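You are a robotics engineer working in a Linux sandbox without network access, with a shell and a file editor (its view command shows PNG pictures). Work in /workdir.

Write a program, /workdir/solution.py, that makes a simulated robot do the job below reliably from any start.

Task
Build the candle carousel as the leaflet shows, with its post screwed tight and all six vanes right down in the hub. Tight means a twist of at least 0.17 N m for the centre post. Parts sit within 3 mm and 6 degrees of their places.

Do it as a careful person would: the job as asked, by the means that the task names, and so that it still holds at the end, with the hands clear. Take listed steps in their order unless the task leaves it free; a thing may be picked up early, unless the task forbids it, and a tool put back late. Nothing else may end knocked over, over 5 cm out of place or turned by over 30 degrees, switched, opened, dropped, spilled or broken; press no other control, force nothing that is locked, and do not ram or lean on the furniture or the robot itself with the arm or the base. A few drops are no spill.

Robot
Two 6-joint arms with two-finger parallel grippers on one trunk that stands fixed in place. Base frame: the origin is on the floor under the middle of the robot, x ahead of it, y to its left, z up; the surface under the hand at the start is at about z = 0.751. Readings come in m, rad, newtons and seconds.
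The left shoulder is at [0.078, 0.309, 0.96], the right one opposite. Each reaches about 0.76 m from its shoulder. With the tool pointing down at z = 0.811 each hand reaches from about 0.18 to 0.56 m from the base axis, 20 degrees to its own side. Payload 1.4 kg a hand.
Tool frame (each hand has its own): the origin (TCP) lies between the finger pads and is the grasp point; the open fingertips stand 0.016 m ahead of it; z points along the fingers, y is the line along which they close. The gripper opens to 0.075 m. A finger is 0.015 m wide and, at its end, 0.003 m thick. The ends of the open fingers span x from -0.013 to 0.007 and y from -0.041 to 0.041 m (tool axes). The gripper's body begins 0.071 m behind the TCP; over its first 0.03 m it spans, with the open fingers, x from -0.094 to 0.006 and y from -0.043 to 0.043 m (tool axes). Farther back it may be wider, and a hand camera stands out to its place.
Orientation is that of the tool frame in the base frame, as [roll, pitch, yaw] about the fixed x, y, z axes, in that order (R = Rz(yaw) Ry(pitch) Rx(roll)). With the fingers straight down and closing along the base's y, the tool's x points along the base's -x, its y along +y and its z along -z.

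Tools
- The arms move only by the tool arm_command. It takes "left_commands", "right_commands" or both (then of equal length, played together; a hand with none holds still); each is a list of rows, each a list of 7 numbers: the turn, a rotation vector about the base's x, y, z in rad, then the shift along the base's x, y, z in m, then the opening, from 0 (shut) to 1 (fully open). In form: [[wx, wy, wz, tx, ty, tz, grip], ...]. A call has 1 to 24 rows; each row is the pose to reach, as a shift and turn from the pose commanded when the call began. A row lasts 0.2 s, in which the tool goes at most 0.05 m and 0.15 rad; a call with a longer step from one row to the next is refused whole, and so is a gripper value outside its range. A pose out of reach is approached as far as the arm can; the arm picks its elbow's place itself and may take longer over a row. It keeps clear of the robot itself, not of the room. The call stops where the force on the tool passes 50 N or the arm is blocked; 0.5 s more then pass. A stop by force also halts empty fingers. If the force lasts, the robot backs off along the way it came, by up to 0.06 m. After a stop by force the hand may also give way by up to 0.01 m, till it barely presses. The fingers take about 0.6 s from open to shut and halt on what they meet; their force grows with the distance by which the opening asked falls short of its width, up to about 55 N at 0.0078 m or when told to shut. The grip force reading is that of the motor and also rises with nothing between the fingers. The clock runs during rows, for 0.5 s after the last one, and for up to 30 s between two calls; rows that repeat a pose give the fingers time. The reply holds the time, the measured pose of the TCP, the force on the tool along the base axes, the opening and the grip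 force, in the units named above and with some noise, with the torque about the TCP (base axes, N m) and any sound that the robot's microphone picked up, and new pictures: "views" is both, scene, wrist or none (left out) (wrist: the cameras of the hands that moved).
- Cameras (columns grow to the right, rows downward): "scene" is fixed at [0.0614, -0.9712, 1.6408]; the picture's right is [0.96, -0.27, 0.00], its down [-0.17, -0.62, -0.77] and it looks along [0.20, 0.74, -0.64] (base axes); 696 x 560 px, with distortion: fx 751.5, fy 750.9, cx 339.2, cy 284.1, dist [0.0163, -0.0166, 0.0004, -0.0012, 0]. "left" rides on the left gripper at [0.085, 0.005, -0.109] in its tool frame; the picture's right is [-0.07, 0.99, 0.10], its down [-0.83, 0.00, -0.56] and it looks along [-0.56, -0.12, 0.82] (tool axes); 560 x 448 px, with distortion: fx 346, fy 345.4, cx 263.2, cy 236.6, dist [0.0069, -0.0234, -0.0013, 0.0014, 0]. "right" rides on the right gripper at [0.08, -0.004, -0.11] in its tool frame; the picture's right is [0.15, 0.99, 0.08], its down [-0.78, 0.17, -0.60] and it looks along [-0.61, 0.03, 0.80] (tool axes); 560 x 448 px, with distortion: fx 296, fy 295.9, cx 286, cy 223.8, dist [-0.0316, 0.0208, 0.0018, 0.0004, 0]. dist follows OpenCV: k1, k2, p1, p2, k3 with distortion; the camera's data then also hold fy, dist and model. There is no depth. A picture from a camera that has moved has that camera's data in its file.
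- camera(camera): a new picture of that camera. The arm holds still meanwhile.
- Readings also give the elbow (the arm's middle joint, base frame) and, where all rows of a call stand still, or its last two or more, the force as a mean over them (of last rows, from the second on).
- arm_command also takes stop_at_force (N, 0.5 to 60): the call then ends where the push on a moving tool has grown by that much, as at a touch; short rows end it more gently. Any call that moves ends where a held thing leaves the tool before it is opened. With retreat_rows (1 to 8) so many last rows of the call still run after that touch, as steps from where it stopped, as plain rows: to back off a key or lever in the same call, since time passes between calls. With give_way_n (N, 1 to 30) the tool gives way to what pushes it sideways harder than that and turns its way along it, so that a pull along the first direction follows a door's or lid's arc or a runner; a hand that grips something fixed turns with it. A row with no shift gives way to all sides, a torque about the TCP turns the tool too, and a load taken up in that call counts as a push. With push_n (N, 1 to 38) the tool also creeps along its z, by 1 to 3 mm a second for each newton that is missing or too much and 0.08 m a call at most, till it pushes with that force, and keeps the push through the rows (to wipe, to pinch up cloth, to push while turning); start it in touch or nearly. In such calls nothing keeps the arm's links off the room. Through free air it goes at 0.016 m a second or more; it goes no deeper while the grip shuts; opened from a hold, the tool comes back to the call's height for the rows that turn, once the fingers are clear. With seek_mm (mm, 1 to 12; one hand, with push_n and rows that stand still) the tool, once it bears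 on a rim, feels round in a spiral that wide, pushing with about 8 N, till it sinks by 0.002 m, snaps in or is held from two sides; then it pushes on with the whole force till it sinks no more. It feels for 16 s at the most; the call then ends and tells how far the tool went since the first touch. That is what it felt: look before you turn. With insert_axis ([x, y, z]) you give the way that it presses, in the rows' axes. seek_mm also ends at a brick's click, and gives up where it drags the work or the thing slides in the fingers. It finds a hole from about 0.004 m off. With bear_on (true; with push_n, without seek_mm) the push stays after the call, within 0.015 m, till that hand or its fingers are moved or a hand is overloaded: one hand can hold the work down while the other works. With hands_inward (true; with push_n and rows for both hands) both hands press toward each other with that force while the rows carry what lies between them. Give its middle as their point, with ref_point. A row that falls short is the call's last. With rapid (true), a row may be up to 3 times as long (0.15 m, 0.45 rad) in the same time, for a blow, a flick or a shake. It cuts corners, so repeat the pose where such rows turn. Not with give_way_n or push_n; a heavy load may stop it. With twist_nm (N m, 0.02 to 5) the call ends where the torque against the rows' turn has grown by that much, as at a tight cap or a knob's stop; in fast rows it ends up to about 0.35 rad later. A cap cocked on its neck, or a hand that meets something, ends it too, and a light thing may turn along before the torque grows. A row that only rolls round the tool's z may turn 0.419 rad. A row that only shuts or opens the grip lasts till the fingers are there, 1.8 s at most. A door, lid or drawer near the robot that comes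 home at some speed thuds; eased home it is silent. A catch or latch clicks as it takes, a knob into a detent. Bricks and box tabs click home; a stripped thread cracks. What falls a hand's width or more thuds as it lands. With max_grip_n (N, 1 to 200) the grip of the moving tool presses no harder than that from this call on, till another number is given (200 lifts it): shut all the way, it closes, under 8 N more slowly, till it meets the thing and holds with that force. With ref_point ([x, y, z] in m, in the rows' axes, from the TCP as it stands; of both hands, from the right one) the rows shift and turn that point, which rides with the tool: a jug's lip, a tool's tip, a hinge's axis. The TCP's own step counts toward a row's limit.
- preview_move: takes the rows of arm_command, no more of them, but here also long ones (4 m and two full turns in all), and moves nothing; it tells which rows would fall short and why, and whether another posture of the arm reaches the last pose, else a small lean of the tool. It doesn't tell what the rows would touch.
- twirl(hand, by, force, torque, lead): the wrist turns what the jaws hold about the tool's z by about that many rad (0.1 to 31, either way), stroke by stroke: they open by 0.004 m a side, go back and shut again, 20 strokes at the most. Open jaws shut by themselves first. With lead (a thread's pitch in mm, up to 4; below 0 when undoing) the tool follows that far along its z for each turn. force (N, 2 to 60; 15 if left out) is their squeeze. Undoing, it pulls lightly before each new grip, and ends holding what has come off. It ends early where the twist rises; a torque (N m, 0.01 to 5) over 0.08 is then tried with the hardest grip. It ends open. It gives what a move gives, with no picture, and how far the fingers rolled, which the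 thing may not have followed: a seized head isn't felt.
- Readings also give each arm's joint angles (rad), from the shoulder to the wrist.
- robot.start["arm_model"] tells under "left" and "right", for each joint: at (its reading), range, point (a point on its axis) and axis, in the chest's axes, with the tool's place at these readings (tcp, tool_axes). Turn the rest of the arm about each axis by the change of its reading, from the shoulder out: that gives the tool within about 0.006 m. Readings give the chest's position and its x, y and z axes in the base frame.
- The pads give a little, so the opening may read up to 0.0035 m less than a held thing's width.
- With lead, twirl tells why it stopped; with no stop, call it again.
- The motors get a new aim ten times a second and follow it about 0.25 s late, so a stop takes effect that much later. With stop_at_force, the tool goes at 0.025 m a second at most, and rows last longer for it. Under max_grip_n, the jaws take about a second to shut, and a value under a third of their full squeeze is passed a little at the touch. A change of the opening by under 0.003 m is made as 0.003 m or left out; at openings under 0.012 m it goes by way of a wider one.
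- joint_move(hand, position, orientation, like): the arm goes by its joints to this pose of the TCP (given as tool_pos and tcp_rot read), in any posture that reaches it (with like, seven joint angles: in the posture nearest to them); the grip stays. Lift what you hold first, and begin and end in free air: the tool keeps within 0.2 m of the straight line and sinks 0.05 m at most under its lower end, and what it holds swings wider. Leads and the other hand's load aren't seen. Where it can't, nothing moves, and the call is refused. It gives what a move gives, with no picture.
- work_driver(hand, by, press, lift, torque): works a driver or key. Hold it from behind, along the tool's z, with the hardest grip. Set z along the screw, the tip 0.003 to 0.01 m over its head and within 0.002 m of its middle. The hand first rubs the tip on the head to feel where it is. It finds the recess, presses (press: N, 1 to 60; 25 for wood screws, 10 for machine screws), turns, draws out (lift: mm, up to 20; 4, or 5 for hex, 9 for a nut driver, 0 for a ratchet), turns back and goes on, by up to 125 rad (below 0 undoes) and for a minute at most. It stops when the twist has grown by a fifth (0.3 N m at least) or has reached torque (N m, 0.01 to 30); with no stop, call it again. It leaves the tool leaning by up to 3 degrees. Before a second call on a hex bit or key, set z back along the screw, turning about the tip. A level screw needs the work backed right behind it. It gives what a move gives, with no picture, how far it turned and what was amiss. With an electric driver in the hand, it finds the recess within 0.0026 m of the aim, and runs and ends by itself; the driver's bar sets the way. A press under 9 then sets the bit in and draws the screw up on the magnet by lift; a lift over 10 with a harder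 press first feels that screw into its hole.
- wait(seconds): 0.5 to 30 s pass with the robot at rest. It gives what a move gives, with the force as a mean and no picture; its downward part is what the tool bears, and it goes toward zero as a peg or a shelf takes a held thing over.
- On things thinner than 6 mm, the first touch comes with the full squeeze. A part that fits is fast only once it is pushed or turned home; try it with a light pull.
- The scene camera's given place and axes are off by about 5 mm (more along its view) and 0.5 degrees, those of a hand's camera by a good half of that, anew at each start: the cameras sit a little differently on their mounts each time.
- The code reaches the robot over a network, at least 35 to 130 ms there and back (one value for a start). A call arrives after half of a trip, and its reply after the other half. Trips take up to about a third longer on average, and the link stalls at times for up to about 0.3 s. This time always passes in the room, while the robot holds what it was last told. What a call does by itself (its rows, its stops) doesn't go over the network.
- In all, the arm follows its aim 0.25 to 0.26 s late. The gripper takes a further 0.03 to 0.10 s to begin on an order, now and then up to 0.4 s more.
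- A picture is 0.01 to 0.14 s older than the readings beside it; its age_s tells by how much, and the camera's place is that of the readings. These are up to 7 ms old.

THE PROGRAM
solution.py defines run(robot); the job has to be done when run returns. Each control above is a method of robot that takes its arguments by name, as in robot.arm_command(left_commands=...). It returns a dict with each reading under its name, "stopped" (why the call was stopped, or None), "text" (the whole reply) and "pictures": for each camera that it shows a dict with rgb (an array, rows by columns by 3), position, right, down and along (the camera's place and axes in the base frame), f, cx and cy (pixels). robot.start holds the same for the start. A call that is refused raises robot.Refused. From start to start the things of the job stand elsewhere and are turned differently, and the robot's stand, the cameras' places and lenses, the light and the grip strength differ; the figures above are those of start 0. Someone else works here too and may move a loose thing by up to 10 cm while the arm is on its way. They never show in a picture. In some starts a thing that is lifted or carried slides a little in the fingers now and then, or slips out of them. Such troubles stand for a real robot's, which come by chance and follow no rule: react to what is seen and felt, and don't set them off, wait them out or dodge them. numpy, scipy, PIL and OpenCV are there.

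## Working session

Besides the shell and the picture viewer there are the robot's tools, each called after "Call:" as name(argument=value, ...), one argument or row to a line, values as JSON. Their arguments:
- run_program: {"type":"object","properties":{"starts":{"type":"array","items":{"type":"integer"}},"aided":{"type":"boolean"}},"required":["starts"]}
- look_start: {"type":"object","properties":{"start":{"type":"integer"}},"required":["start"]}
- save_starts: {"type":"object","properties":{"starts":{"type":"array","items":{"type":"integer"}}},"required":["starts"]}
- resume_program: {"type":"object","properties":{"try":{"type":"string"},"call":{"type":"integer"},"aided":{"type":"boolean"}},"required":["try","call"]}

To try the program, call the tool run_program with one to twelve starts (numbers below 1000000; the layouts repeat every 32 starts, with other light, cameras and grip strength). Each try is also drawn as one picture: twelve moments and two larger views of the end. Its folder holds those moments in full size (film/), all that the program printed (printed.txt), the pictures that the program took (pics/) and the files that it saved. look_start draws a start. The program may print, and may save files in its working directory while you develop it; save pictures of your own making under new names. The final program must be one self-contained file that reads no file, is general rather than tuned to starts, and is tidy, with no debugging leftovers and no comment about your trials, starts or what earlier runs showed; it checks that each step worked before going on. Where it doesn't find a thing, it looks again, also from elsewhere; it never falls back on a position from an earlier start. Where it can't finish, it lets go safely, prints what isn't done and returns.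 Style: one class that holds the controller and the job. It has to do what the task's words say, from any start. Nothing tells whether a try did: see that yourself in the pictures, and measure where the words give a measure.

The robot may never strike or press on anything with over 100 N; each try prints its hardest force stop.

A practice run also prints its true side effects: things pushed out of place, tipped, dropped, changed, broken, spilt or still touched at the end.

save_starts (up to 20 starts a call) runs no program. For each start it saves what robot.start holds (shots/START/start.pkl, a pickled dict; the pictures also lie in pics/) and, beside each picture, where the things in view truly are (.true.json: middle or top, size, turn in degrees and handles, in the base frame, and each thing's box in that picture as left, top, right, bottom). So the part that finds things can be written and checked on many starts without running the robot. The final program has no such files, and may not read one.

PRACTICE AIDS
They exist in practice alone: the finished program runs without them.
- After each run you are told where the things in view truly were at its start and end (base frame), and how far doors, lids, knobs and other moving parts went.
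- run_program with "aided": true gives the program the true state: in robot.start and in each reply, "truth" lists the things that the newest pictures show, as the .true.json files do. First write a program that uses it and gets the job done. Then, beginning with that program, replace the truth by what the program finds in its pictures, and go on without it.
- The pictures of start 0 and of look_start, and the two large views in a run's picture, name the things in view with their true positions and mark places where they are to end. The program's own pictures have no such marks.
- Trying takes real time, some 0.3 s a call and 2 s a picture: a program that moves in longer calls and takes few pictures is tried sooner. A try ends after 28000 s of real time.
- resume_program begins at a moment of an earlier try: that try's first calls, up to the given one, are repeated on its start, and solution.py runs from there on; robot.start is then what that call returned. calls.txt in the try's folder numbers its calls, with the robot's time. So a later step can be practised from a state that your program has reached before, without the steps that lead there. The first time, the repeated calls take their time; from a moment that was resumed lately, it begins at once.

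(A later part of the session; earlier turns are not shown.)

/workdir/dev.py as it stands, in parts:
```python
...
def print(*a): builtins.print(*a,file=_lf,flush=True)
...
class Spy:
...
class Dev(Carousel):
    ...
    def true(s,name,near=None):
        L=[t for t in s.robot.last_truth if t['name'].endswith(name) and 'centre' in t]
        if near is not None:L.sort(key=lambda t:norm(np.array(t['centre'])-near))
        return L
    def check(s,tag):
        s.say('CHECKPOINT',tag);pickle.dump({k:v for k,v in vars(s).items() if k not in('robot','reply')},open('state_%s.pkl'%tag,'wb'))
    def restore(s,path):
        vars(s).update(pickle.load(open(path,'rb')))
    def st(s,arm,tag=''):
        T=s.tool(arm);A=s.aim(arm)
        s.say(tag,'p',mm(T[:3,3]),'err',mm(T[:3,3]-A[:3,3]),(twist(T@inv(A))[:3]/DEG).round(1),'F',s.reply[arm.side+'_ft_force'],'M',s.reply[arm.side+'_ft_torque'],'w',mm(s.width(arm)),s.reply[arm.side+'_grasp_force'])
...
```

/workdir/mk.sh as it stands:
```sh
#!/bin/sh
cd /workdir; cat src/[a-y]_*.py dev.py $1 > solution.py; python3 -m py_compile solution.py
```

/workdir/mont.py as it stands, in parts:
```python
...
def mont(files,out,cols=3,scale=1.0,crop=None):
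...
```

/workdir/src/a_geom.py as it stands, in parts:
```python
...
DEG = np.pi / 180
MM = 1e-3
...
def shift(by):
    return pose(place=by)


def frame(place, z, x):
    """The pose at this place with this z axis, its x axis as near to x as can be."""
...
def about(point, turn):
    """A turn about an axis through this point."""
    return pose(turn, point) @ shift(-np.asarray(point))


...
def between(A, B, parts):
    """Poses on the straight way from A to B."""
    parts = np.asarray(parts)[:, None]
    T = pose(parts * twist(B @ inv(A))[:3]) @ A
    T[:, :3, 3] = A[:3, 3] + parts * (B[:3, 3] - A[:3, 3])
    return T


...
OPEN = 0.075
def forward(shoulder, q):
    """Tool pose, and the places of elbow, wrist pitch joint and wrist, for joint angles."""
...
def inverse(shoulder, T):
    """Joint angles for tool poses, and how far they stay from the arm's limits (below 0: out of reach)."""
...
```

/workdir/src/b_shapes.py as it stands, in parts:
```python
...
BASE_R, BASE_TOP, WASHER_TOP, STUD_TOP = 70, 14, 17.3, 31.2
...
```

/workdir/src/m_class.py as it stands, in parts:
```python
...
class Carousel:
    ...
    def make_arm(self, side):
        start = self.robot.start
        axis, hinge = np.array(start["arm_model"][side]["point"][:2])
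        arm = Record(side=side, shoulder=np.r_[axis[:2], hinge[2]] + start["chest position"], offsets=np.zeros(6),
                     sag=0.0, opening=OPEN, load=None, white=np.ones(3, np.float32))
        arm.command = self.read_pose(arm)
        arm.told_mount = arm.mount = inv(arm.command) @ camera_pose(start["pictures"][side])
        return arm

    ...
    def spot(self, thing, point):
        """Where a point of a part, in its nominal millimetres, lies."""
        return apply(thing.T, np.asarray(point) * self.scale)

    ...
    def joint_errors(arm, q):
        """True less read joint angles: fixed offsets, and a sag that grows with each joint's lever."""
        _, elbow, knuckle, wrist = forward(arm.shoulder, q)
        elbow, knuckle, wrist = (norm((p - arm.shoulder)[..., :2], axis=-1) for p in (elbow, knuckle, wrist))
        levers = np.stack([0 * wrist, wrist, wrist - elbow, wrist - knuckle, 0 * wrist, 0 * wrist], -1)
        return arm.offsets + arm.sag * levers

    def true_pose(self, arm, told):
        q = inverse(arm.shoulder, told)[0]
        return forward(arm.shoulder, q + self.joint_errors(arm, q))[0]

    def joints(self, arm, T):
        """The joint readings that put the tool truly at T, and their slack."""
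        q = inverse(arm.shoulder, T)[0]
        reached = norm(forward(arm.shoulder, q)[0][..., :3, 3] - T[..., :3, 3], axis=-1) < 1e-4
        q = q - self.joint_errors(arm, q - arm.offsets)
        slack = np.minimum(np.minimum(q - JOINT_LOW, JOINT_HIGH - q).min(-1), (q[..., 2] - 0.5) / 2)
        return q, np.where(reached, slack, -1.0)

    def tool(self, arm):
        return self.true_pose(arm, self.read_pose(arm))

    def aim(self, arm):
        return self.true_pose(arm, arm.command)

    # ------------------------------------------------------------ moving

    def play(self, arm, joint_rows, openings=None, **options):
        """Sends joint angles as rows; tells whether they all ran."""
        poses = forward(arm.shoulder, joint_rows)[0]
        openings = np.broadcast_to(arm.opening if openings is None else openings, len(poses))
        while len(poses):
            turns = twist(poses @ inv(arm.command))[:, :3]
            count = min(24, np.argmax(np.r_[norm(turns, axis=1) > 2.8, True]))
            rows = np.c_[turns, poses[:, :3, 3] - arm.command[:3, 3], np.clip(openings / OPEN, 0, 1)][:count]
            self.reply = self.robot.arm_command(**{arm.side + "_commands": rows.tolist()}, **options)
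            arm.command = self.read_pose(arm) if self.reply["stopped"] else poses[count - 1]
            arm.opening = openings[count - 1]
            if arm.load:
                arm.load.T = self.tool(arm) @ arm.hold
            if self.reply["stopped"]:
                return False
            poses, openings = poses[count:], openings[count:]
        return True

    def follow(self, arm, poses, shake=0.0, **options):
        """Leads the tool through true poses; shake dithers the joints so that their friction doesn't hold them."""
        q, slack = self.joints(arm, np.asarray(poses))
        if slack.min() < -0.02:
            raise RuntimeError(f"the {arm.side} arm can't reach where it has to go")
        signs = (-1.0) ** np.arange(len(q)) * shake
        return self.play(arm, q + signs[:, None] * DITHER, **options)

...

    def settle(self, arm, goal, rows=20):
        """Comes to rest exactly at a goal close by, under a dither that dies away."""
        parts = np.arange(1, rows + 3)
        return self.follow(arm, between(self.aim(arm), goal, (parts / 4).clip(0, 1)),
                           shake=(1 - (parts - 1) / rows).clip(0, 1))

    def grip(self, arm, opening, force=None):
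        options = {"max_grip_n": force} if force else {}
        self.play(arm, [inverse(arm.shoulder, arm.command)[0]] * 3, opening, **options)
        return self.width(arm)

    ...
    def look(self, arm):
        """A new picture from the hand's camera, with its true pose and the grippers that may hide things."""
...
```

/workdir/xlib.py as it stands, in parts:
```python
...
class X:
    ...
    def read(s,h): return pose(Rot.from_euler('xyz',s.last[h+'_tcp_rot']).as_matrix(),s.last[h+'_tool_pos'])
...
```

```bash
cd /workdir && cat dev.py core.py x1.py tr.py mont.py
```

```text
# ================================================================ development only
import pickle,time,builtins,os,traceback
np.set_printoptions(precision=3,suppress=True,linewidth=200)
_lf=open('out.txt','w')
def print(*a): builtins.print(*a,file=_lf,flush=True)
def mm(v): return (np.asarray(v)*1e3).round(1)
def tw(T): t=twist(T);return '%s deg %s mm'%((t[:3]/DEG).round(1),mm(t[3:]))
class Spy:
    def __init__(s,r): s.r=r;s.start=r.start;s.Refused=r.Refused;s.n=0;s.truth={};s.t=0;s.note(r.start)
    def note(s,r):
        s.t=r.get('time',s.t)
        if r.get('truth') is not None and r.get('pictures'): s.last_truth=r['truth']
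    def __getattr__(s,k):
        def f(**kw):
            r=getattr(s.r,k)(**kw);s.n+=1;s.note(r)
            ex=[l for l in r['text'].split('\n') if not l.startswith(('time','left_','right_','chest','taken','left joints','right joints'))]
            if ex:print('  #%d'%s.n,k,' | '.join(ex)[:260])
            return r
        return f
class Dev(Carousel):
    def __init__(s,robot):
        Carousel.__init__(s,Spy(robot));os.makedirs('views',exist_ok=True)
    def say(s,*a): print('#%d t%.0f'%(s.robot.n,s.robot.t),*a)
    def look(s,arm):
        v=Carousel.look(s,arm);v.n=s.robot.n;v.truth=getattr(s.robot,'last_truth',None)
        pickle.dump(dict(rgb=v.rgb.round().astype(np.uint8),valid=v.valid>0,focal=v.focal,centre=v.centre,T=v.T,tool=v.tool,told=v.told,side=arm.side,opening=v.opening,white=arm.white,other=(s.width(s.other(arm)),v.hands[1].T),truth=v.truth,scale=s.scale,table=s.table,things=[(t.kind,t.T) for t in s.things]),open('views/%03d.pkl'%v.n,'wb'))
        return v
    def true(s,name,near=None):
        L=[t for t in s.robot.last_truth if t['name'].endswith(name) and 'centre' in t]
        if near is not None:L.sort(key=lambda t:norm(np.array(t['centre'])-near))
        return L
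    def check(s,tag):
        s.say('CHECKPOINT',tag);pickle.dump({k:v for k,v in vars(s).items() if k not in('robot','reply')},open('state_%s.pkl'%tag,'wb'))
    def restore(s,path):
        vars(s).update(pickle.load(open(path,'rb')))
    def st(s,arm,tag=''):
        T=s.tool(arm);A=s.aim(arm)
        s.say(tag,'p',mm(T[:3,3]),'err',mm(T[:3,3]-A[:3,3]),(twist(T@inv(A))[:3]/DEG).round(1),'F',s.reply[arm.side+'_ft_force'],'M',s.reply[arm.side+'_ft_torque'],'w',mm(s.width(arm)),s.reply[arm.side+'_grasp_force'])
    def snap(s,view,things,tag,**k): cv2.imwrite('views/%03d_%s.jpg'%(view.n,tag),draw(view,things,text='%d %s'%(view.n,tag),**k),[1,92])
def draw(view,things,size=420,others=(),full=False,pad=12,text=None):
    U=[project(view,apply(t.T,outline(view,t,[o for o in [*things,*others] if o is not t]+view.hands,2)[0])) for t in things]
    uv=np.vstack(U+[np.zeros((0,2))]);ins=(uv>0).all(1)&(uv<view.valid.shape[::-1]).all(1)
    lo,hi=(np.zeros(2),np.array(view.valid.shape[::-1],float)) if full or not ins.any() else (uv[ins].min(0)-pad,uv[ins].max(0)+pad)
    k=size/(hi-lo).max()
    im=cv2.warpAffine(view.rgb[...,::-1],np.array([[k,0,-lo[0]*k],[0,k,-lo[1]*k]]),(size,int(size*0.8) if full else size),flags=cv2.INTER_CUBIC).clip(0,255).astype(np.uint8)
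    for j,u in enumerate(U):
        for p in ((u-lo)*k).clip(-1e4,1e4): cv2.circle(im,tuple((p*16).astype(int)),11 if k>1.5 else 5,[(255,255,0),(255,0,255),(0,255,0)][j%3],-1,cv2.LINE_AA,4)
    if text:cv2.putText(im,text,(2,12),0,0.42,(0,0,0),3);cv2.putText(im,text,(2,12),0,0.42,(0,255,255),1)
    return im
import glob
for _f in sorted(glob.glob('/workdir/src/[a-y]_*.py')): exec(compile(open(_f).read(),_f,'exec'))
import pickle,time
from mont import mont
np.set_printoptions(precision=3,suppress=True,linewidth=170)
def draw(view,things,size=420,others=(),full=False,pad=12,text=None):
    U=[project(view,apply(t.T,outline(view,t,[o for o in [*things,*others] if o is not t]+view.hands,2)[0])) for t in things]
    uv=np.vstack(U+[np.zeros((0,2))]);ins=(uv>0).all(1)&(uv<view.valid.shape[::-1]).all(1)
    lo,hi=(np.zeros(2),np.array(view.valid.shape[::-1],float)) if full or not ins.any() else (uv[ins].min(0)-pad,uv[ins].max(0)+pad)
    k=size/(hi-lo).max()
    im=cv2.warpAffine(view.rgb[...,::-1],np.array([[k,0,-lo[0]*k],[0,k,-lo[1]*k]]),(size,int(size*0.8) if full else size),flags=cv2.INTER_CUBIC).clip(0,255).astype(np.uint8)
    for j,u in enumerate(U):
        for p in ((u-lo)*k).clip(-1e4,1e4): cv2.circle(im,tuple((p*16).astype(int)),11 if k>1.5 else 5,[(255,255,0),(255,0,255),(0,255,0)][j%3],-1,cv2.LINE_AA,4)
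    if text:cv2.putText(im,text,(2,12),0,0.42,(0,0,0),3);cv2.putText(im,text,(2,12),0,0.42,(0,255,255),1)
    return im
def run(robot):
    s=Dev(robot);R,L=s.right,s.left
    b=s.true('carousel base')[0];TR=s.robot.last_truth
    s.base=s.make_thing('base',pose(b['yaw']*DEG*Z,b['centre'][:2]+[0.751]));s.things=[s.base]
    B=s.base.T[:3,3]
    s.fixtures=[block((0.1,-1,0),(1,1,0.85)),block((B[0]-0.08,-1,0),(1,B[1]-0.25,0.94)),block((B[0]+0.19,-1,0),(1,1,1.03))]
    s.park(L);sights=s.sight_base(R);s.park(R);sights+=s.sight_base(L);s.park(L)
    t=time.time();s.say('cal',len(sights),s.calibrate(sights),time.time()-t,s.scale,tw(s.base.T),b)
    for a in s.arms:print(a.offsets/DEG,a.sag,tw(a.mount@inv(a.told_mount)))
    s.fixtures=[block((B[0]+0.19,-1,0),(1,1,1.03))];k=s.scale
    for t in TR:
        kind={'centre post':'post','vane hub':'hub','thin red candle':'candle'}.get(t['name'])
        if kind:s.things.append(s.make_thing(kind,pose(t['yaw']*DEG*Z,t['centre'][:2]+t['foot_top_z'][:1])))
        if t['name']=='wooden vane':s.things.append(s.make_thing('vane',pose(t['yaw']*DEG*Z,t['centre'])@pose(-(t['tilt']>4)*t['tilt']*DEG*X)@shift(np.array([-38.3,0,5.5])*k)))
    s.check('cal')
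    # carry the base by its stud
    az=heading(B-R.shoulder);G=shift(s.spot(s.base,[0,0,WASHER_TOP])+0.003*Z)@hand_turn(az,10*DEG)@shift([0,0,-0.016])
    s.travel(R,shift(0.04*Z)@G,0.025);s.glide(R,G);s.st(R,'at');s.grip(R,0,200);s.st(R,'grip')
    s.glide(R,shift(0.015*Z)@G,0.003,2);s.st(R,'lift');v=s.look(R);print(s.true('carousel base'))
    G=shift([-0.065,0.02,0])@G;s.glide(R,shift(0.015*Z)@G,0.008);s.st(R,'moved');s.glide(R,G,0.003,2);s.grip(R,0.03);s.glide(R,shift([0.02,0.02,0.06])@G,openings=OPEN)
    v=s.look(R);s.base.T=shift([-0.065,0.02,0])@s.base.T;slide_onto(v,s.base,'blue',40);fit([v],[s.base]);print(tw(s.base.T),s.true('carousel base'))
    post=[t for t in s.things if t.kind=='post'][0]
    def grasp():return shift(s.spot(post,[0,0,104]))@hand_turn(heading(post.T[:3,3]-R.shoulder),25*DEG)@shift([0.003,0,-0.008])
    s.travel(R,grasp()@shift(-0.06*Z),0.06);v=s.look(R);post.doubt=doubt(0.5,1,8);slide_onto(v,post,'brown',30);fit([v],[post]);print('post',tw(post.T),post.match);s.snap(v,[post],'post')
    s.glide(R,grasp());s.settle(R,grasp(),8);v=s.look(R);fit([v],[post]);print('post',tw(post.T),post.match);s.snap(v,[post],'post');s.settle(R,grasp(),8)
    s.grip(R,0,30);s.st(R,'grip');R.load=post;R.hold=inv(s.tool(R))@post.T
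    s.glide(R,shift(0.04*Z)@s.aim(R));v=s.look(R);post.doubt=doubt(3,1,2);fit([v],[post]);print('held',tw(inv(R.hold)@inv(v.tool)@post.T),post.match);R.hold=inv(v.tool)@post.T;s.snap(v,[post],'held')
    def goal(h):
        d=heading(s.base.T[:3,3]-R.shoulder);x=(hand_turn(d,25*DEG)@R.hold)[:3,0]
        return frame(s.spot(s.base,[0,0,STUD_TOP])+h*Z,Z,x)@inv(R.hold)
    s.travel(R,goal(0.02))
    for h in(0.02,0.005,0.004):
        s.settle(R,goal(h));s.st(R,'hover');v=s.look(R);s.base.doubt=doubt(0.5,3,3);fit([v],[post,s.base]);print('held',tw(inv(R.hold)@inv(v.tool)@post.T),post.match,'rel',tw(inv(s.base.T)@post.T),mm(np.sqrt(np.diag(post.spread))));R.hold=inv(v.tool)@post.T;s.snap(v,[post,s.base],'hover')
        print(mm(s.spot(post,[0,0,72.8])),tw(s.base.T),s.true('centre post'),s.true('carousel base'))
    s.check('hover')
import json,pickle
def truth(s):
    T={}
    for c in ['scene','left','right']:
        for t in json.load(open(f'shots/{s}/pics/000_{c}.true.json'))['things']:
            if 'centre' in t: T[(t['name'],tuple(t['centre']))]=t
    return list(T.values())
import sys,cv2,numpy as np
def mont(files,out,cols=3,scale=1.0,crop=None):
    ims=[]
    for f in files:
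        im=cv2.imread(f) if isinstance(f,str) else f
        if crop: im=im[crop[1]:crop[3],crop[0]:crop[2]]
        im=cv2.resize(im,None,fx=scale,fy=scale,interpolation=cv2.INTER_CUBIC if scale>1 else cv2.INTER_AREA)
        if isinstance(f,str): cv2.putText(im,f[-28:],(2,12),0,0.4,(0,255,255),1)
        ims.append(im)
    h=max(i.shape[0] for i in ims);w=max(i.shape[1] for i in ims)
    rows=(len(ims)+cols-1)//cols
    M=np.zeros((rows*h,cols*w,3),np.uint8)
    for k,i in enumerate(ims): M[k//cols*h:k//cols*h+i.shape[0],k%cols*w:k%cols*w+i.shape[1]]=i
    cv2.imwrite(out,M)
if __name__=='__main__':
    mont(sys.argv[4:],sys.argv[1],int(sys.argv[2]),float(sys.argv[3]))
```

View /workdir/v/a.png

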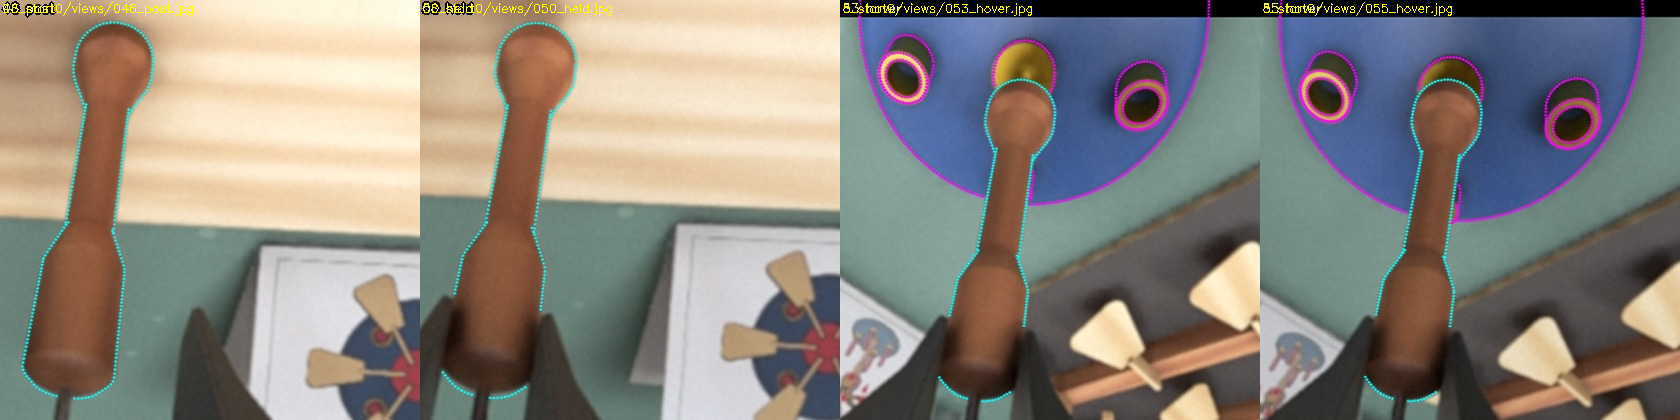

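View /workdir/start0/pics/000_scene.png

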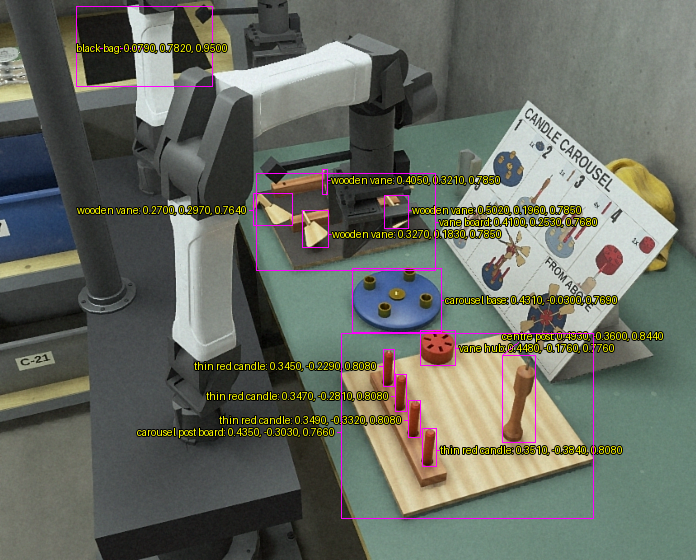

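```bash
cd /workdir && cat runs/008_start0/out.txt | cut -c1-330; ls runs/008_start0; tail -30 runs/008_start0/calls.txt | cut -c1-200
```

```text
#31 t55 cal 14 1.0257735039586513 1.3326125144958496 0.0011165925970308879 [  -0.    -0.  -176.3] deg [433.7 -16.2 752.3] mm {'name': 'carousel base', 'centre': [0.431, -0.03, 0.769], 'size': [0.157, 0.157, 0.035], 'yaw': -178.0, 'tilt': 0, 'foot_top_z': [0.751, 0.786]}
[ 2.199 -0.169  1.038  1.154  0.061  2.563] 0.006257040387534172 [-0.3 -0.   0.1] deg [1.9 0.9 0.2] mm
[ 1.048  0.004  0.287 -2.39   1.007  1.303] 0.00250665474506947 [-0. -0. -0.] deg [-0.8  0.8  2.8] mm
#31 t55 CHECKPOINT cal
#33 t61 at p [431.6 -18.  794.3] err [ 0.1 -0.1  3.9] [ 0.2 -0.1 -0. ] F [-1.6, -1.4, -1.3] M [0.01, -0.01, -0.02] w 25.2 0.1
#34 t62 grip p [432.1 -17.6 794.5] err [0.6 0.3 4.1] [ 0.2 -0.4  0.1] F [-1.4, 0.2, 1.3] M [0.01, 0.02, 0.0] w 7.0 55.1
#35 t64 lift p [427.8 -20.6 797. ] err [-3.6 -2.8 -8.4] [-0.7  0.8  0. ] F [0.0, -1.2, -2.6] M [-0.02, -0.01, 0.0] w 7.0 55.0
[{'name': 'carousel base', 'centre': [0.426, -0.033, 0.771], 'size': [0.157, 0.157, 0.035], 'yaw': -178.0, 'tilt': 1, 'foot_top_z': [0.75, 0.791]}]
#37 t67 moved p [366.4  -0.8 797.2] err [-0.1 -3.  -8.2] [-0.8  0.8  0. ] F [0.8, 0.0, -1.3] M [0.03, -0.08, -0.01] w 7.0 54.9
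[  -0.4    0.5 -176. ] deg [368.3   1.1 752.2] mm [{'name': 'carousel base', 'centre': [0.366, -0.011, 0.769], 'size': [0.157, 0.157, 0.035], 'yaw': -178.0, 'tilt': 0, 'foot_top_z': [0.751, 0.786]}]
post [  0.3  -1.2 -49.1] deg [ 500.7 -349.6  765.2] mm 0.978021978021978
post [  0.2  -1.2 -48.8] deg [ 501.6 -348.4  763.3] mm 0.9142857142857143
#48 t86 grip p [ 493.  -347.1  885.1] err [-0.2 -0.1 -0.3] [-0.   0.1 -0.1] F [0.0, 0.3, 0.3] M [0.01, 0.06, -0.02] w 23.5 27.2
held [ 0.7  0.  -0.1] deg [-0.7  1.  -7. ] mm 0.8507462686567164
#52 t95 hover p [364.1  -3.5 934.7] err [-0.8 -0.6 -1.2] [-0.3  0.4 -0. ] F [-0.1, -0.5, -0.9] M [0.01, -0.02, 0.01] w 23.2 25.7
held [-0.   0.1 -0. ] deg [ 0.3  0.6 -1.3] mm 0.8994974874371859 rel [ -0.4  -0.7 177.9] deg [ 2.9  0.5 51.9] mm [ 3.2  3.6 17.   0.2  0.2  0.4]
[367.7   0.6 885.9] [  -0.3    0.3 -176.2] deg [369.7   1.1 752.7] mm [{'name': 'centre post', 'centre': [0.367, -0.008, 0.883], 'size': [0.029, 0.029, 0.163], 'yaw': -2.0, 'tilt': 2, 'foot_top_z': [0.801, 0.966]}] [{'name': 'carousel base', 'centre': [0.366, -0.011, 0.769], 'size': [0.157, 0.157, 0.035], 'yaw': -178.0, 'tilt': 
#54 t101 hover p [364.7  -4.3 920.3] err [-0.8 -0.8 -2.6] [-0.2  0.4 -0.2] F [-1.1, -0.7, -0.3] M [0.04, 0.0, 0.0] w 23.2 25.7
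held [ 0.   0.1 -0.1] deg [ 0.   0.2 -0.3] mm 0.9045226130653267 rel [ -0.5  -0.6 177.6] deg [ 1.6  1.2 37.2] mm [ 3.2  3.5 17.   0.2  0.2  0.4]
[368.6   0.1 871.1] [  -0.2    0.3 -176.2] deg [369.4   1.2 752.6] mm [{'name': 'centre post', 'centre': [0.368, -0.009, 0.869], 'size': [0.029, 0.029, 0.163], 'yaw': -2.0, 'tilt': 2, 'foot_top_z': [0.787, 0.951]}] [{'name': 'carousel base', 'centre': [0.366, -0.011, 0.769], 'size': [0.157, 0.157, 0.035], 'yaw': -178.0, 'tilt': 
#56 t106 hover p [363.5  -4.5 920.3] err [-1.6 -1.  -1.7] [-0.4  0.4  0. ] F [-0.2, -0.8, 0.3] M [0.02, 0.02, 0.0] w 23.2 25.9
held [ 0.  -0.1  0. ] deg [-0.  -0.1  0.2] mm 0.8888888888888888 rel [ -0.4  -0.8 177.9] deg [ 2.5  1.6 37.2] mm [ 3.1  3.4 17.   0.2  0.2  0.4]
[367.7  -0.2 871.3] [  -0.2    0.3 -176.2] deg [369.4   1.2 752.9] mm [{'name': 'centre post', 'centre': [0.367, -0.009, 0.869], 'size': [0.029, 0.029, 0.163], 'yaw': -2.0, 'tilt': 2, 'foot_top_z': [0.787, 0.951]}] [{'name': 'carousel base', 'centre': [0.366, -0.011, 0.769], 'size': [0.157, 0.157, 0.035], 'yaw': -178.0, 'tilt': 
#57 t106 CHECKPOINT hover
calls.txt
film
film.png
out.txt
pics
printed.txt
solution.py
state_cal.pkl
state_hover.pkl
views
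28 46.4 s camera
29 49.2 s arm_command
30 49.3 s camera
31 54.6 s arm_command
32 59.5 s arm_command
33 60.9 s arm_command
34 62.3 s arm_command
35 64.5 s arm_command
36 64.5 s camera
37 66.9 s arm_command
38 68.9 s arm_command
39 70.2 s arm_command
40 72.0 s arm_command
41 72.2 s camera
42 75.9 s arm_command
43 76.0 s camera
44 77.8 s arm_command
45 80.4 s arm_command
46 80.4 s camera
47 83.0 s arm_command
48 85.6 s arm_command
49 87.0 s arm_command
50 87.0 s camera
51 90.5 s arm_command
52 95.4 s arm_command
53 95.5 s camera
54 100.6 s arm_command
55 100.6 s camera
56 105.7 s arm_command
57 105.8 s camera
```

```bash
cd /workdir && python3 - <<'E'
import re
p='src/m_class.py';s=open(p).read()
s=s.replace("sag=0.0, opening=OPEN, load=None,","sag=0.0, droop=np.zeros(6), opening=OPEN, load=None,")
s=s.replace('''    def aim(self, arm):
        return self.true_pose(arm, arm.command)
''','''    def aim(self, arm):
        """Where the tool is meant to be."""
        q = inverse(arm.shoulder, arm.command)[0] + arm.droop
        return forward(arm.shoulder, q + self.joint_errors(arm, q))[0]
''')
s=s.replace("poses = forward(arm.shoulder, joint_rows)[0]","poses = forward(arm.shoulder, joint_rows - arm.droop)[0]")
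s=s.replace('''        parts = np.arange(1, rows + 3)
        return self.follow(arm, between(self.aim(arm), goal, (parts / 4).clip(0, 1)),
                           shake=(1 - (parts - 1) / rows).clip(0, 1))
''','''        parts = np.arange(1, rows + 3)
        for _ in range(4):
            self.follow(arm, between(self.aim(arm), goal, (parts / 4).clip(0, 1)), (1 - (parts - 1) / rows).clip(0, 1))
            wanted, reached = self.joints(arm, np.array([goal, self.tool(arm)]))[0]
            arm.droop = (arm.droop + 0.85 * (reached - wanted)).clip(-0.03, 0.03)
            if norm(self.tool(arm)[:3, 3] - goal[:3, 3]) < within:
                break
''').replace("def settle(self, arm, goal, rows=20):","def settle(self, arm, goal, within=0.5 * MM, rows=20):")
s=s.replace("self.play(arm, [inverse(arm.shoulder, arm.command)[0]] * 3, opening, **options)","self.play(arm, [inverse(arm.shoulder, arm.command)[0] + arm.droop] * 3, opening, **options)")
open(p,'w').write(s)
E
cat > x2.py <<'E'
def run(robot):
    s=Dev.__new__(Dev);s.robot=Spy(robot);s.reply=robot.start;os.makedirs('views',exist_ok=True)
    s.restore('/workdir/runs/008_start0/state_hover.pkl');R,L=s.right,s.left
    for a in s.arms:a.droop=np.zeros(6)
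    post=R.load
    def goal(h): return frame(s.spot(s.base,[0,0,STUD_TOP])+h*Z,Z,post.T[:3,0])@inv(R.hold)
    def rep(tag):
        s.st(R,tag);v=s.look(R);p=s.true('centre post')[0];b=s.true('carousel base')[0]
        print('     post',p['centre'],p['yaw'],p['tilt'],p['foot_top_z'],'base',b['centre'],b['yaw'],b['tilt']);return v
    s.settle(R,goal(0.004));rep('hover')
    G=goal(-0.012)
    s.follow(R,between(s.aim(R),G,np.arange(1,25)/24),shake=0.4);rep('down')
    G=goal(-0.022)
    s.follow(R,between(s.aim(R),G,np.arange(1,13)/12),shake=0.4);rep('down2')
    P=s.base.T[:3,3]
    def arc(G,a,b): return about(P,np.linspace(a,b,int(abs(a-b)/7)+2)[1:,None]*DEG*Z)@G
    s.follow(R,arc(G,0,-45));rep('turn')
    z=s.tool(R)[2,3];G[2,3]=z
    s.follow(R,arc(G,-45,-45));s.grip(R,0.04);R.load=None;rep('open')
    for k in range(14):
        s.follow(R,arc(G,-45,45));s.grip(R,0,30);s.st(R,'  grip')
        s.follow(R,shift(-0.004*Z)@arc(G,45,-45));s.st(R,'  turned');s.follow(R,arc(G,-45,-45));s.grip(R,0.04);rep('stroke %d'%k)
        s.check('s%d'%k)
E
./mk.sh x2.py
```

```text
(no output)
```

Call:
resume_program(
  try="008_start0",
  call=57,
  aided=true,
)

```text
start 0: the program ran to its end; ended at 295 s after 98 calls; force stops 0; side effects: none; picture: runs/009_start0/film.png
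truly, at the start (base frame, m): carousel base middle [0.431, -0.03, 0.769], turned -178.0 degrees; thin red candle middle [0.345, -0.229, 0.808], turned 84.0 degrees; thin red candle middle [0.347, -0.281, 0.808], turned -5.0 degrees; thin red candle middle [0.349, -0.332, 0.808], turned -32.0 degrees; thin red candle middle [0.351, -0.384, 0.808], turned 1.0 degrees; vane hub middle [0.448, -0.176, 0.776], turned 145.0 degrees; wooden vane middle [0.27, 0.297, 0.764], turned -68.0 degrees; wooden vane middle [0.405, 0.321, 0.785], turned -86.0 degrees; wooden vane middle [0.542, 0.326, 0.764], turned 5.0 degrees; wooden vane middle [0.327, 0.183, 0.785], turned -86.0 degrees; wooden vane middle [0.415, 0.189, 0.785], turned -86.0 degrees; wooden vane middle [0.502, 0.196, 0.785], turned -86.0 degrees; centre post middle [0.493, -0.36, 0.844], turned -51.0 degrees; mould half middle [0.472, 0.507, 0.805], turned 126.0 degrees; vane board middle [0.41, 0.253, 0.768], turned -86.0 degrees; carousel post board middle [0.435, -0.303, 0.766], turned -88.0 degrees
truly, at the end (base frame, m): carousel base middle [0.366, -0.011, 0.769], turned -178.0 degrees; thin red candle middle [0.345, -0.229, 0.808], turned 84.0 degrees; thin red candle middle [0.347, -0.281, 0.808], turned -5.0 degrees; thin red candle middle [0.349, -0.332, 0.808], turned -32.0 degrees; thin red candle middle [0.351, -0.384, 0.808], turned 1.0 degrees; vane hub middle [0.448, -0.176, 0.776], turned 145.0 degrees; wooden vane middle [0.27, 0.297, 0.764], turned -68.0 degrees; wooden vane middle [0.405, 0.321, 0.785], turned -86.0 degrees; wooden vane middle [0.542, 0.326, 0.764], turned 5.0 degrees; wooden vane middle [0.327, 0.183, 0.785], turned -86.0 degrees; wooden vane middle [0.415, 0.189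, 0.785], turned -86.0 degrees; wooden vane middle [0.502, 0.196, 0.785], turned -86.0 degrees; centre post middle [0.235, -0.006, 0.768], turned 102.0 degrees; mould half middle [0.472, 0.507, 0.805], turned 126.0 degrees; vane board middle [0.41, 0.253, 0.768], turned -86.0 degrees; carousel leaflet middle [0.686, -0.064, 0.884], turned -87.0 degrees
```

```bash
cd /workdir && cat $(ls -d runs/* | tail -1)/out.txt | grep -v CHECK | cut -c1-200
```

```text
#4 t126 hover p [365.7  -3.4 922.3] err [ 0.1 -0.   0. ] [-0. -0. -0.] F [0.3, 1.1, -0.4] M [0.0, -0.01, -0.02] w 23.2 26.0
     post [0.369, -0.008, 0.871] -2.0 1 [0.789, 0.953] base [0.366, -0.011, 0.769] -178.0 0
#6 t131 down p [366.6  -3.9 915.6] err [-0.8  1.7  8.7] [ 0.7 -0.3  0.2] F [1.1, 0.7, 5.7] M [-0.09, 0.18, 0.01] w 23.2 26.0
     post [0.37, -0.007, 0.865] -2.0 1 [0.783, 0.946] base [0.366, -0.011, 0.769] -178.0 0
#8 t134 down2 p [371.6  -0.  914.4] err [ 4.3  5.6 17.5] [ 2.  -1.8 -0. ] F [-1.0, 0.2, 4.1] M [0.02, 0.09, 0.0] w 23.2 26.3
     post [0.373, -0.004, 0.864] -2.0 4 [0.782, 0.947] base [0.366, -0.011, 0.769] -178.0 0
#10 t136 turn p [372.   -0.1 914.2] err [ 8.7 -1.1 18.2] [ 0.7 -2.7  0. ] F [-1.8, -1.4, 5.9] M [-0.12, 0.01, 0.01] w 23.2 25.8
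     post [0.378, -0.011, 0.864] -47.0 4 [0.782, 0.947] base [0.366, -0.011, 0.769] -178.0 0
#13 t139 open p [364.5  -0.4 917.1] err [ 1.3 -1.3  2.9] [ 0.1 -0.3  0. ] F [-0.5, -0.2, -0.8] M [-0.04, -0.02, -0.02] w 40.3 0.1
     post [0.235, -0.007, 0.768] 103.0 103 [0.733, 0.802] base [0.366, -0.011, 0.769] -178.0 0
#16 t144   grip p [370.8  -3.4 918.1] err [1.1 1.6 3.9] [ 0.4 -0.5  0. ] F [-0.5, -0.6, -1.0] M [-0.04, -0.02, 0.0] w 0.0 28.1
#17 t148   turned p [364.1   0.7 913.4] err [ 0.9 -0.2  3.2] [ 0.7 -0.2  0.1] F [-0.4, -0.4, 0.0] M [0.02, 0.01, 0.02] w 0.0 28.2
#19 t150 stroke 0 p [364.3   2.  917. ] err [1.1 1.1 2.8] [ 0.5 -0.1  0.1] F [-0.2, 0.2, -0.6] M [0.0, 0.0, 0.01] w 40.0 0.1
     post [0.235, -0.006, 0.768] 102.0 103 [0.734, 0.801] base [0.366, -0.011, 0.769] -178.0 0
#22 t155   grip p [370.5  -3.6 917.8] err [0.8 1.4 3.5] [ 0.3 -0.4 -0.1] F [0.1, -0.2, 0.5] M [0.0, 0.05, 0.03] w 0.0 32.6
#23 t159   turned p [364.6   0.9 913.7] err [ 1.4 -0.   3.5] [ 0.4 -0.1  0. ] F [-0.4, -0.4, -0.4] M [0.02, 0.03, -0.03] w 0.0 32.1
#25 t161 stroke 1 p [364.4   0.6 915.9] err [ 1.1 -0.3  1.7] [0.2 0.1 0.1] F [0.3, 0.0, 0.2] M [-0.04, 0.0, 0.0] w 40.0 0.0
     post [0.235, -0.006, 0.768] 102.0 103 [0.734, 0.801] base [0.366, -0.011, 0.769] -178.0 0
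#28 t167   grip p [370.3  -3.8 917.6] err [0.6 1.2 3.4] [ 0.5 -0.5  0. ] F [0.0, -0.2, 0.2] M [-0.05, 0.03, -0.02] w 0.0 31.9
#29 t170   turned p [364.8   0.7 913.9] err [ 1.5 -0.2  3.7] [ 0.9 -0.1  0.3] F [-0.6, -1.4, -0.2] M [0.03, 0.01, 0.01] w 0.0 31.0
#31 t172 stroke 2 p [364.7   1.1 917.6] err [1.5 0.2 3.4] [ 0.6 -0.4  0.2] F [-1.2, -1.5, -0.6] M [0.0, 0.0, 0.04] w 40.0 0.0
     post [0.235, -0.006, 0.768] 102.0 103 [0.734, 0.801] base [0.366, -0.011, 0.769] -178.0 0
#34 t178   grip p [369.7  -3.8 918.2] err [-0.   1.2  4. ] [ 0.4 -0.5  0.1] F [-0.2, -0.6, 1.0] M [0.01, -0.01, -0.02] w 0.0 32.6
#35 t181   turned p [364.1   0.7 913.7] err [ 0.9 -0.2  3.5] [ 0.6 -0.4  0.2] F [-0.5, -1.0, 0.4] M [0.02, 0.03, 0.0] w 0.0 33.2
#37 t183 stroke 3 p [364.2   1.7 917.5] err [1.  0.8 3.3] [ 0.5 -0.4  0.3] F [-0.3, -1.6, -0.2] M [0.03, -0.04, 0.01] w 40.0 0.1
     post [0.235, -0.006, 0.768] 102.0 103 [0.734, 0.801] base [0.366, -0.011, 0.769] -178.0 0
#40 t189   grip p [370.5  -3.8 917.7] err [0.8 1.2 3.4] [ 0.4 -0.3 -0.1] F [-1.1, -0.7, 0.1] M [0.01, 0.0, 0.0] w 0.0 33.3
#41 t192   turned p [364.7   1.1 913.4] err [1.5 0.2 3.1] [ 0.8 -0.5  0. ] F [-0.6, -1.6, -0.4] M [0.02, -0.01, -0.01] w 0.0 32.9
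#43 t194 stroke 4 p [363.8   0.9 916.5] err [ 0.6 -0.   2.3] [ 0.5 -0.2  0.1] F [0.2, -0.6, 0.1] M [-0.02, 0.0, -0.02] w 40.0 0.0
     post [0.235, -0.006, 0.768] 102.0 103 [0.734, 0.801] base [0.366, -0.011, 0.769] -178.0 0
#46 t200   grip p [370.   -3.8 917.5] err [0.3 1.2 3.3] [ 0.3 -0.5 -0.3] F [0.7, 0.0, 0.0] M [0.01, -0.02, 0.0] w 0.0 32.7
#47 t203   turned p [365.5   0.7 913.6] err [ 2.2 -0.2  3.4] [ 0.6 -0.2  0. ] F [1.1, 1.1, -0.4] M [0.0, -0.02, 0.05] w 0.0 33.0
#49 t206 stroke 5 p [364.6   1.2 915.9] err [1.4 0.3 1.7] [ 0.4 -0.1 -0. ] F [0.4, -0.8, 0.0] M [0.0, 0.02, -0.01] w 40.0 0.2
     post [0.235, -0.006, 0.768] 102.0 103 [0.734, 0.801] base [0.366, -0.011, 0.769] -178.0 0
#52 t211   grip p [370.6  -3.8 917.7] err [0.9 1.2 3.5] [ 0.4 -0.5 -0. ] F [0.5, 0.2, -0.6] M [0.0, 0.04, 0.0] w 0.0 32.5
#53 t214   turned p [365.6   0.7 913.9] err [ 2.4 -0.2  3.6] [ 0.9 -0.1  0.1] F [-0.8, -1.4, -0.1] M [0.0, 0.0, 0.03] w 0.0 32.8
#55 t217 stroke 6 p [364.5   0.2 916.2] err [ 1.3 -0.7  2. ] [ 0.5 -0.1  0. ] F [0.0, -0.2, -0.2] M [-0.01, 0.02, 0.03] w 40.0 0.0
     post [0.235, -0.006, 0.768] 102.0 103 [0.734, 0.801] base [0.366, -0.011, 0.769] -178.0 0
#58 t222   grip p [370.8  -3.4 917.5] err [1.1 1.6 3.3] [ 0.5 -0.3 -0. ] F [0.3, 0.5, 0.2] M [-0.02, 0.01, -0.01] w 0.0 31.5
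#59 t226   turned p [366.1   0.  913.8] err [ 2.9 -0.9  3.6] [ 0.4 -0.2  0.1] F [0.8, 0.7, -0.3] M [0.0, -0.01, 0.02] w 0.0 31.5
#61 t228 stroke 7 p [365.2   0.9 916.3] err [ 1.9 -0.   2.1] [ 0.4 -0.2  0.1] F [0.3, 0.1, 0.0] M [0.01, -0.01, 0.01] w 40.0 0.1
     post [0.235, -0.006, 0.768] 102.0 103 [0.734, 0.801] base [0.366, -0.011, 0.769] -178.0 0
#64 t234   grip p [371.5  -3.4 917.9] err [1.8 1.6 3.6] [ 0.4 -0.4  0. ] F [-0.3, 0.4, 0.1] M [0.04, -0.02, 0.03] w 0.0 9.1
#65 t237   turned p [365.4   1.3 912.9] err [2.2 0.4 2.7] [ 0.7 -0.   0.2] F [-1.1, -1.9, -1.3] M [-0.03, 0.01, 0.04] w 0.0 9.1
#67 t239 stroke 8 p [364.6   1.2 916.1] err [1.4 0.3 1.9] [ 0.4 -0.   0.2] F [0.3, -0.3, 0.0] M [-0.04, -0.01, -0.03] w 40.0 0.1
     post [0.235, -0.006, 0.768] 102.0 103 [0.734, 0.801] base [0.366, -0.011, 0.769] -178.0 0
#70 t245   grip p [371.2  -3.9 918.2] err [1.5 1.1 4. ] [ 0.5 -0.5 -0. ] F [-0.4, -0.2, -0.5] M [-0.03, 0.02, 0.03] w 0.0 32.3
#71 t248   turned p [364.9   1.9 913.9] err [1.7 1.  3.7] [ 0.6 -0.1  0.1] F [-2.3, -1.5, -1.2] M [0.01, -0.01, 0.05] w 0.0 33.1
#73 t250 stroke 9 p [365.3   1.3 916.7] err [2.1 0.4 2.5] [ 0.4 -0.2  0. ] F [0.3, -0.1, 0.2] M [0.01, 0.01, -0.02] w 40.0 0.0
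     post [0.235, -0.006, 0.768] 102.0 103 [0.734, 0.801] base [0.366, -0.011, 0.769] -178.0 0
#76 t256   grip p [370.5  -4.6 917.5] err [0.8 0.4 3.3] [ 0.3 -0.4  0.2] F [-0.3, -0.8, 0.8] M [-0.04, 0.01, -0.01] w 0.0 31.4
#77 t259   turned p [365.8   1.1 914. ] err [2.6 0.2 3.8] [ 0.7 -0.2  0.3] F [1.1, 0.9, 0.2] M [-0.02, 0.0, 0.03] w 0.0 31.6
#79 t261 stroke 10 p [365.1   0.6 916.8] err [ 1.9 -0.3  2.6] [0.6 0.1 0.1] F [-1.1, -0.2, -0.3] M [0.02, -0.03, 0.0] w 40.0 0.1
     post [0.235, -0.006, 0.768] 102.0 103 [0.734, 0.801] base [0.366, -0.011, 0.769] -178.0 0
#82 t267   grip p [371.6  -3.2 917.6] err [1.9 1.8 3.4] [ 0.6 -0.4 -0.1] F [0.5, -0.2, -0.4] M [-0.02, 0.02, -0.03] w 0.0 31.5
#83 t270   turned p [365.6   0.6 913.4] err [ 2.4 -0.3  3.2] [0.5 0.1 0.3] F [-1.6, -1.5, -1.1] M [0.04, -0.02, -0.02] w 0.0 32.4
#85 t273 stroke 11 p [365.7   2.  916.5] err [2.5 1.1 2.3] [ 0.5 -0.2  0. ] F [0.1, -0.1, 0.5] M [0.01, 0.02, 0.01] w 40.0 0.1
     post [0.235, -0.006, 0.768] 102.0 103 [0.734, 0.801] base [0.366, -0.011, 0.769] -178.0 0
#88 t278   grip p [371.7  -3.6 917.4] err [2.  1.4 3.2] [ 0.3 -0.5  0. ] F [0.7, 0.5, -0.2] M [-0.02, 0.0, 0.03] w 0.0 32.4
#89 t281   turned p [366.    1.2 913.6] err [2.7 0.3 3.4] [ 0.9 -0.2  0.2] F [-1.7, -1.8, -1.1] M [0.01, -0.02, 0.04] w 0.0 32.8
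#91 t284 stroke 12 p [365.5   1.3 916.9] err [2.3 0.4 2.7] [0.6 0.1 0.3] F [-1.1, -0.7, -0.4] M [0.01, 0.03, -0.01] w 40.0 0.0
     post [0.235, -0.006, 0.768] 102.0 103 [0.734, 0.801] base [0.366, -0.011, 0.769] -178.0 0
#94 t289   grip p [371.2  -3.8 917.9] err [1.5 1.2 3.7] [ 0.5 -0.5  0.1] F [0.1, 1.2, -0.2] M [-0.04, -0.01, 0.03] w 0.0 32.8
#95 t293   turned p [365.9   0.9 913.6] err [ 2.7 -0.   3.4] [ 0.4 -0.3  0.4] F [-1.3, -1.3, 0.1] M [0.03, -0.01, 0.01] w 0.0 33.2
#97 t295 stroke 13 p [365.9   1.  917. ] err [2.7 0.1 2.8] [ 0.4 -0.1  0.2] F [-0.6, -0.7, -0.5] M [0.04, 0.01, -0.04] w 40.0 0.0
     post [0.235, -0.006, 0.768] 102.0 103 [0.734, 0.801] base [0.366, -0.011, 0.769] -178.0 0
```

```bash
cd /workdir && ls runs/009_start0/pics | head -20; python3 - <<'E'
from core import *
ims=[]
for n in (5,7,9,11):
    d=pickle.load(open('runs/009_start0/views/%03d.pkl'%n,'rb'));ims.append(d['rgb'][...,::-1].copy())
    print([t for t in d['truth'] if t['name'] in('centre post','carousel base')])
mont(ims,'v/a.png',4,2.0,crop=(180,0,380,300))
E
python3 -c "
import json;d=json.load(open('/workdir/shots/0/pics/000_scene.true.json'));print(d.keys());print([t for t in d['things'] if 'base' in t['name'] or 'post' in t['name']])"
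```

```text
074_right.json
074_right.png
081_right.json
081_right.png
084_right.json
084_right.png
086_right.json
086_right.png
088_right.json
088_right.png
092_right.json
092_right.png
099_right.json
099_right.png
106_right.json
106_right.png
113_right.json
113_right.png
120_right.json
120_right.png
[{'name': 'carousel base', 'centre': [0.366, -0.011, 0.769], 'size': [0.157, 0.157, 0.035], 'yaw': -178.0, 'tilt': 0, 'foot_top_z': [0.751, 0.786]}, {'name': 'centre post', 'centre': [0.369, -0.008, 0.871], 'size': [0.029, 0.029, 0.163], 'yaw': -2.0, 'tilt': 1, 'foot_top_z': [0.789, 0.953]}]
[{'name': 'carousel base', 'centre': [0.366, -0.011, 0.769], 'size': [0.157, 0.157, 0.035], 'yaw': -178.0, 'tilt': 0, 'foot_top_z': [0.751, 0.786]}, {'name': 'centre post', 'centre': [0.37, -0.007, 0.865], 'size': [0.029, 0.029, 0.163], 'yaw': -2.0, 'tilt': 1, 'foot_top_z': [0.783, 0.946]}]
[{'name': 'carousel base', 'centre': [0.366, -0.011, 0.769], 'size': [0.157, 0.157, 0.035], 'yaw': -178.0, 'tilt': 0, 'foot_top_z': [0.751, 0.786]}, {'name': 'centre post', 'centre': [0.373, -0.004, 0.864], 'size': [0.029, 0.029, 0.163], 'yaw': -2.0, 'tilt': 4, 'foot_top_z': [0.782, 0.947]}]
[{'name': 'carousel base', 'centre': [0.366, -0.011, 0.769], 'size': [0.157, 0.157, 0.035], 'yaw': -178.0, 'tilt': 0, 'foot_top_z': [0.751, 0.786]}, {'name': 'centre post', 'centre': [0.378, -0.011, 0.864], 'size': [0.029, 0.029, 0.163], 'yaw': -47.0, 'tilt': 4, 'foot_top_z': [0.782, 0.947]}]
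dict_keys(['time_s', 'things'])
[{'name': 'carousel base', 'centre': [0.431, -0.03, 0.769], 'size': [0.157, 0.157, 0.035], 'yaw': -178.0, 'tilt': 0, 'foot_top_z': [0.751, 0.786], 'box': [352, 268, 441, 332]}, {'name': 'centre post', 'centre': [0.493, -0.36, 0.844], 'size': [0.029, 0.029, 0.163], 'yaw': -51.0, 'tilt': 0, 'foot_top_z': [0.763, 0.926], 'box': [502, 355, 535, 442]}, {'name': 'carousel post board', 'centre': [0.435, -0.303, 0.766], 'size': [0.268, 0.289, 0.03], 'yaw': -88.0, 'tilt': 0, 'foot_top_z': [0.751, 0.781], 'box': [341, 333, 593, 518]}]
```

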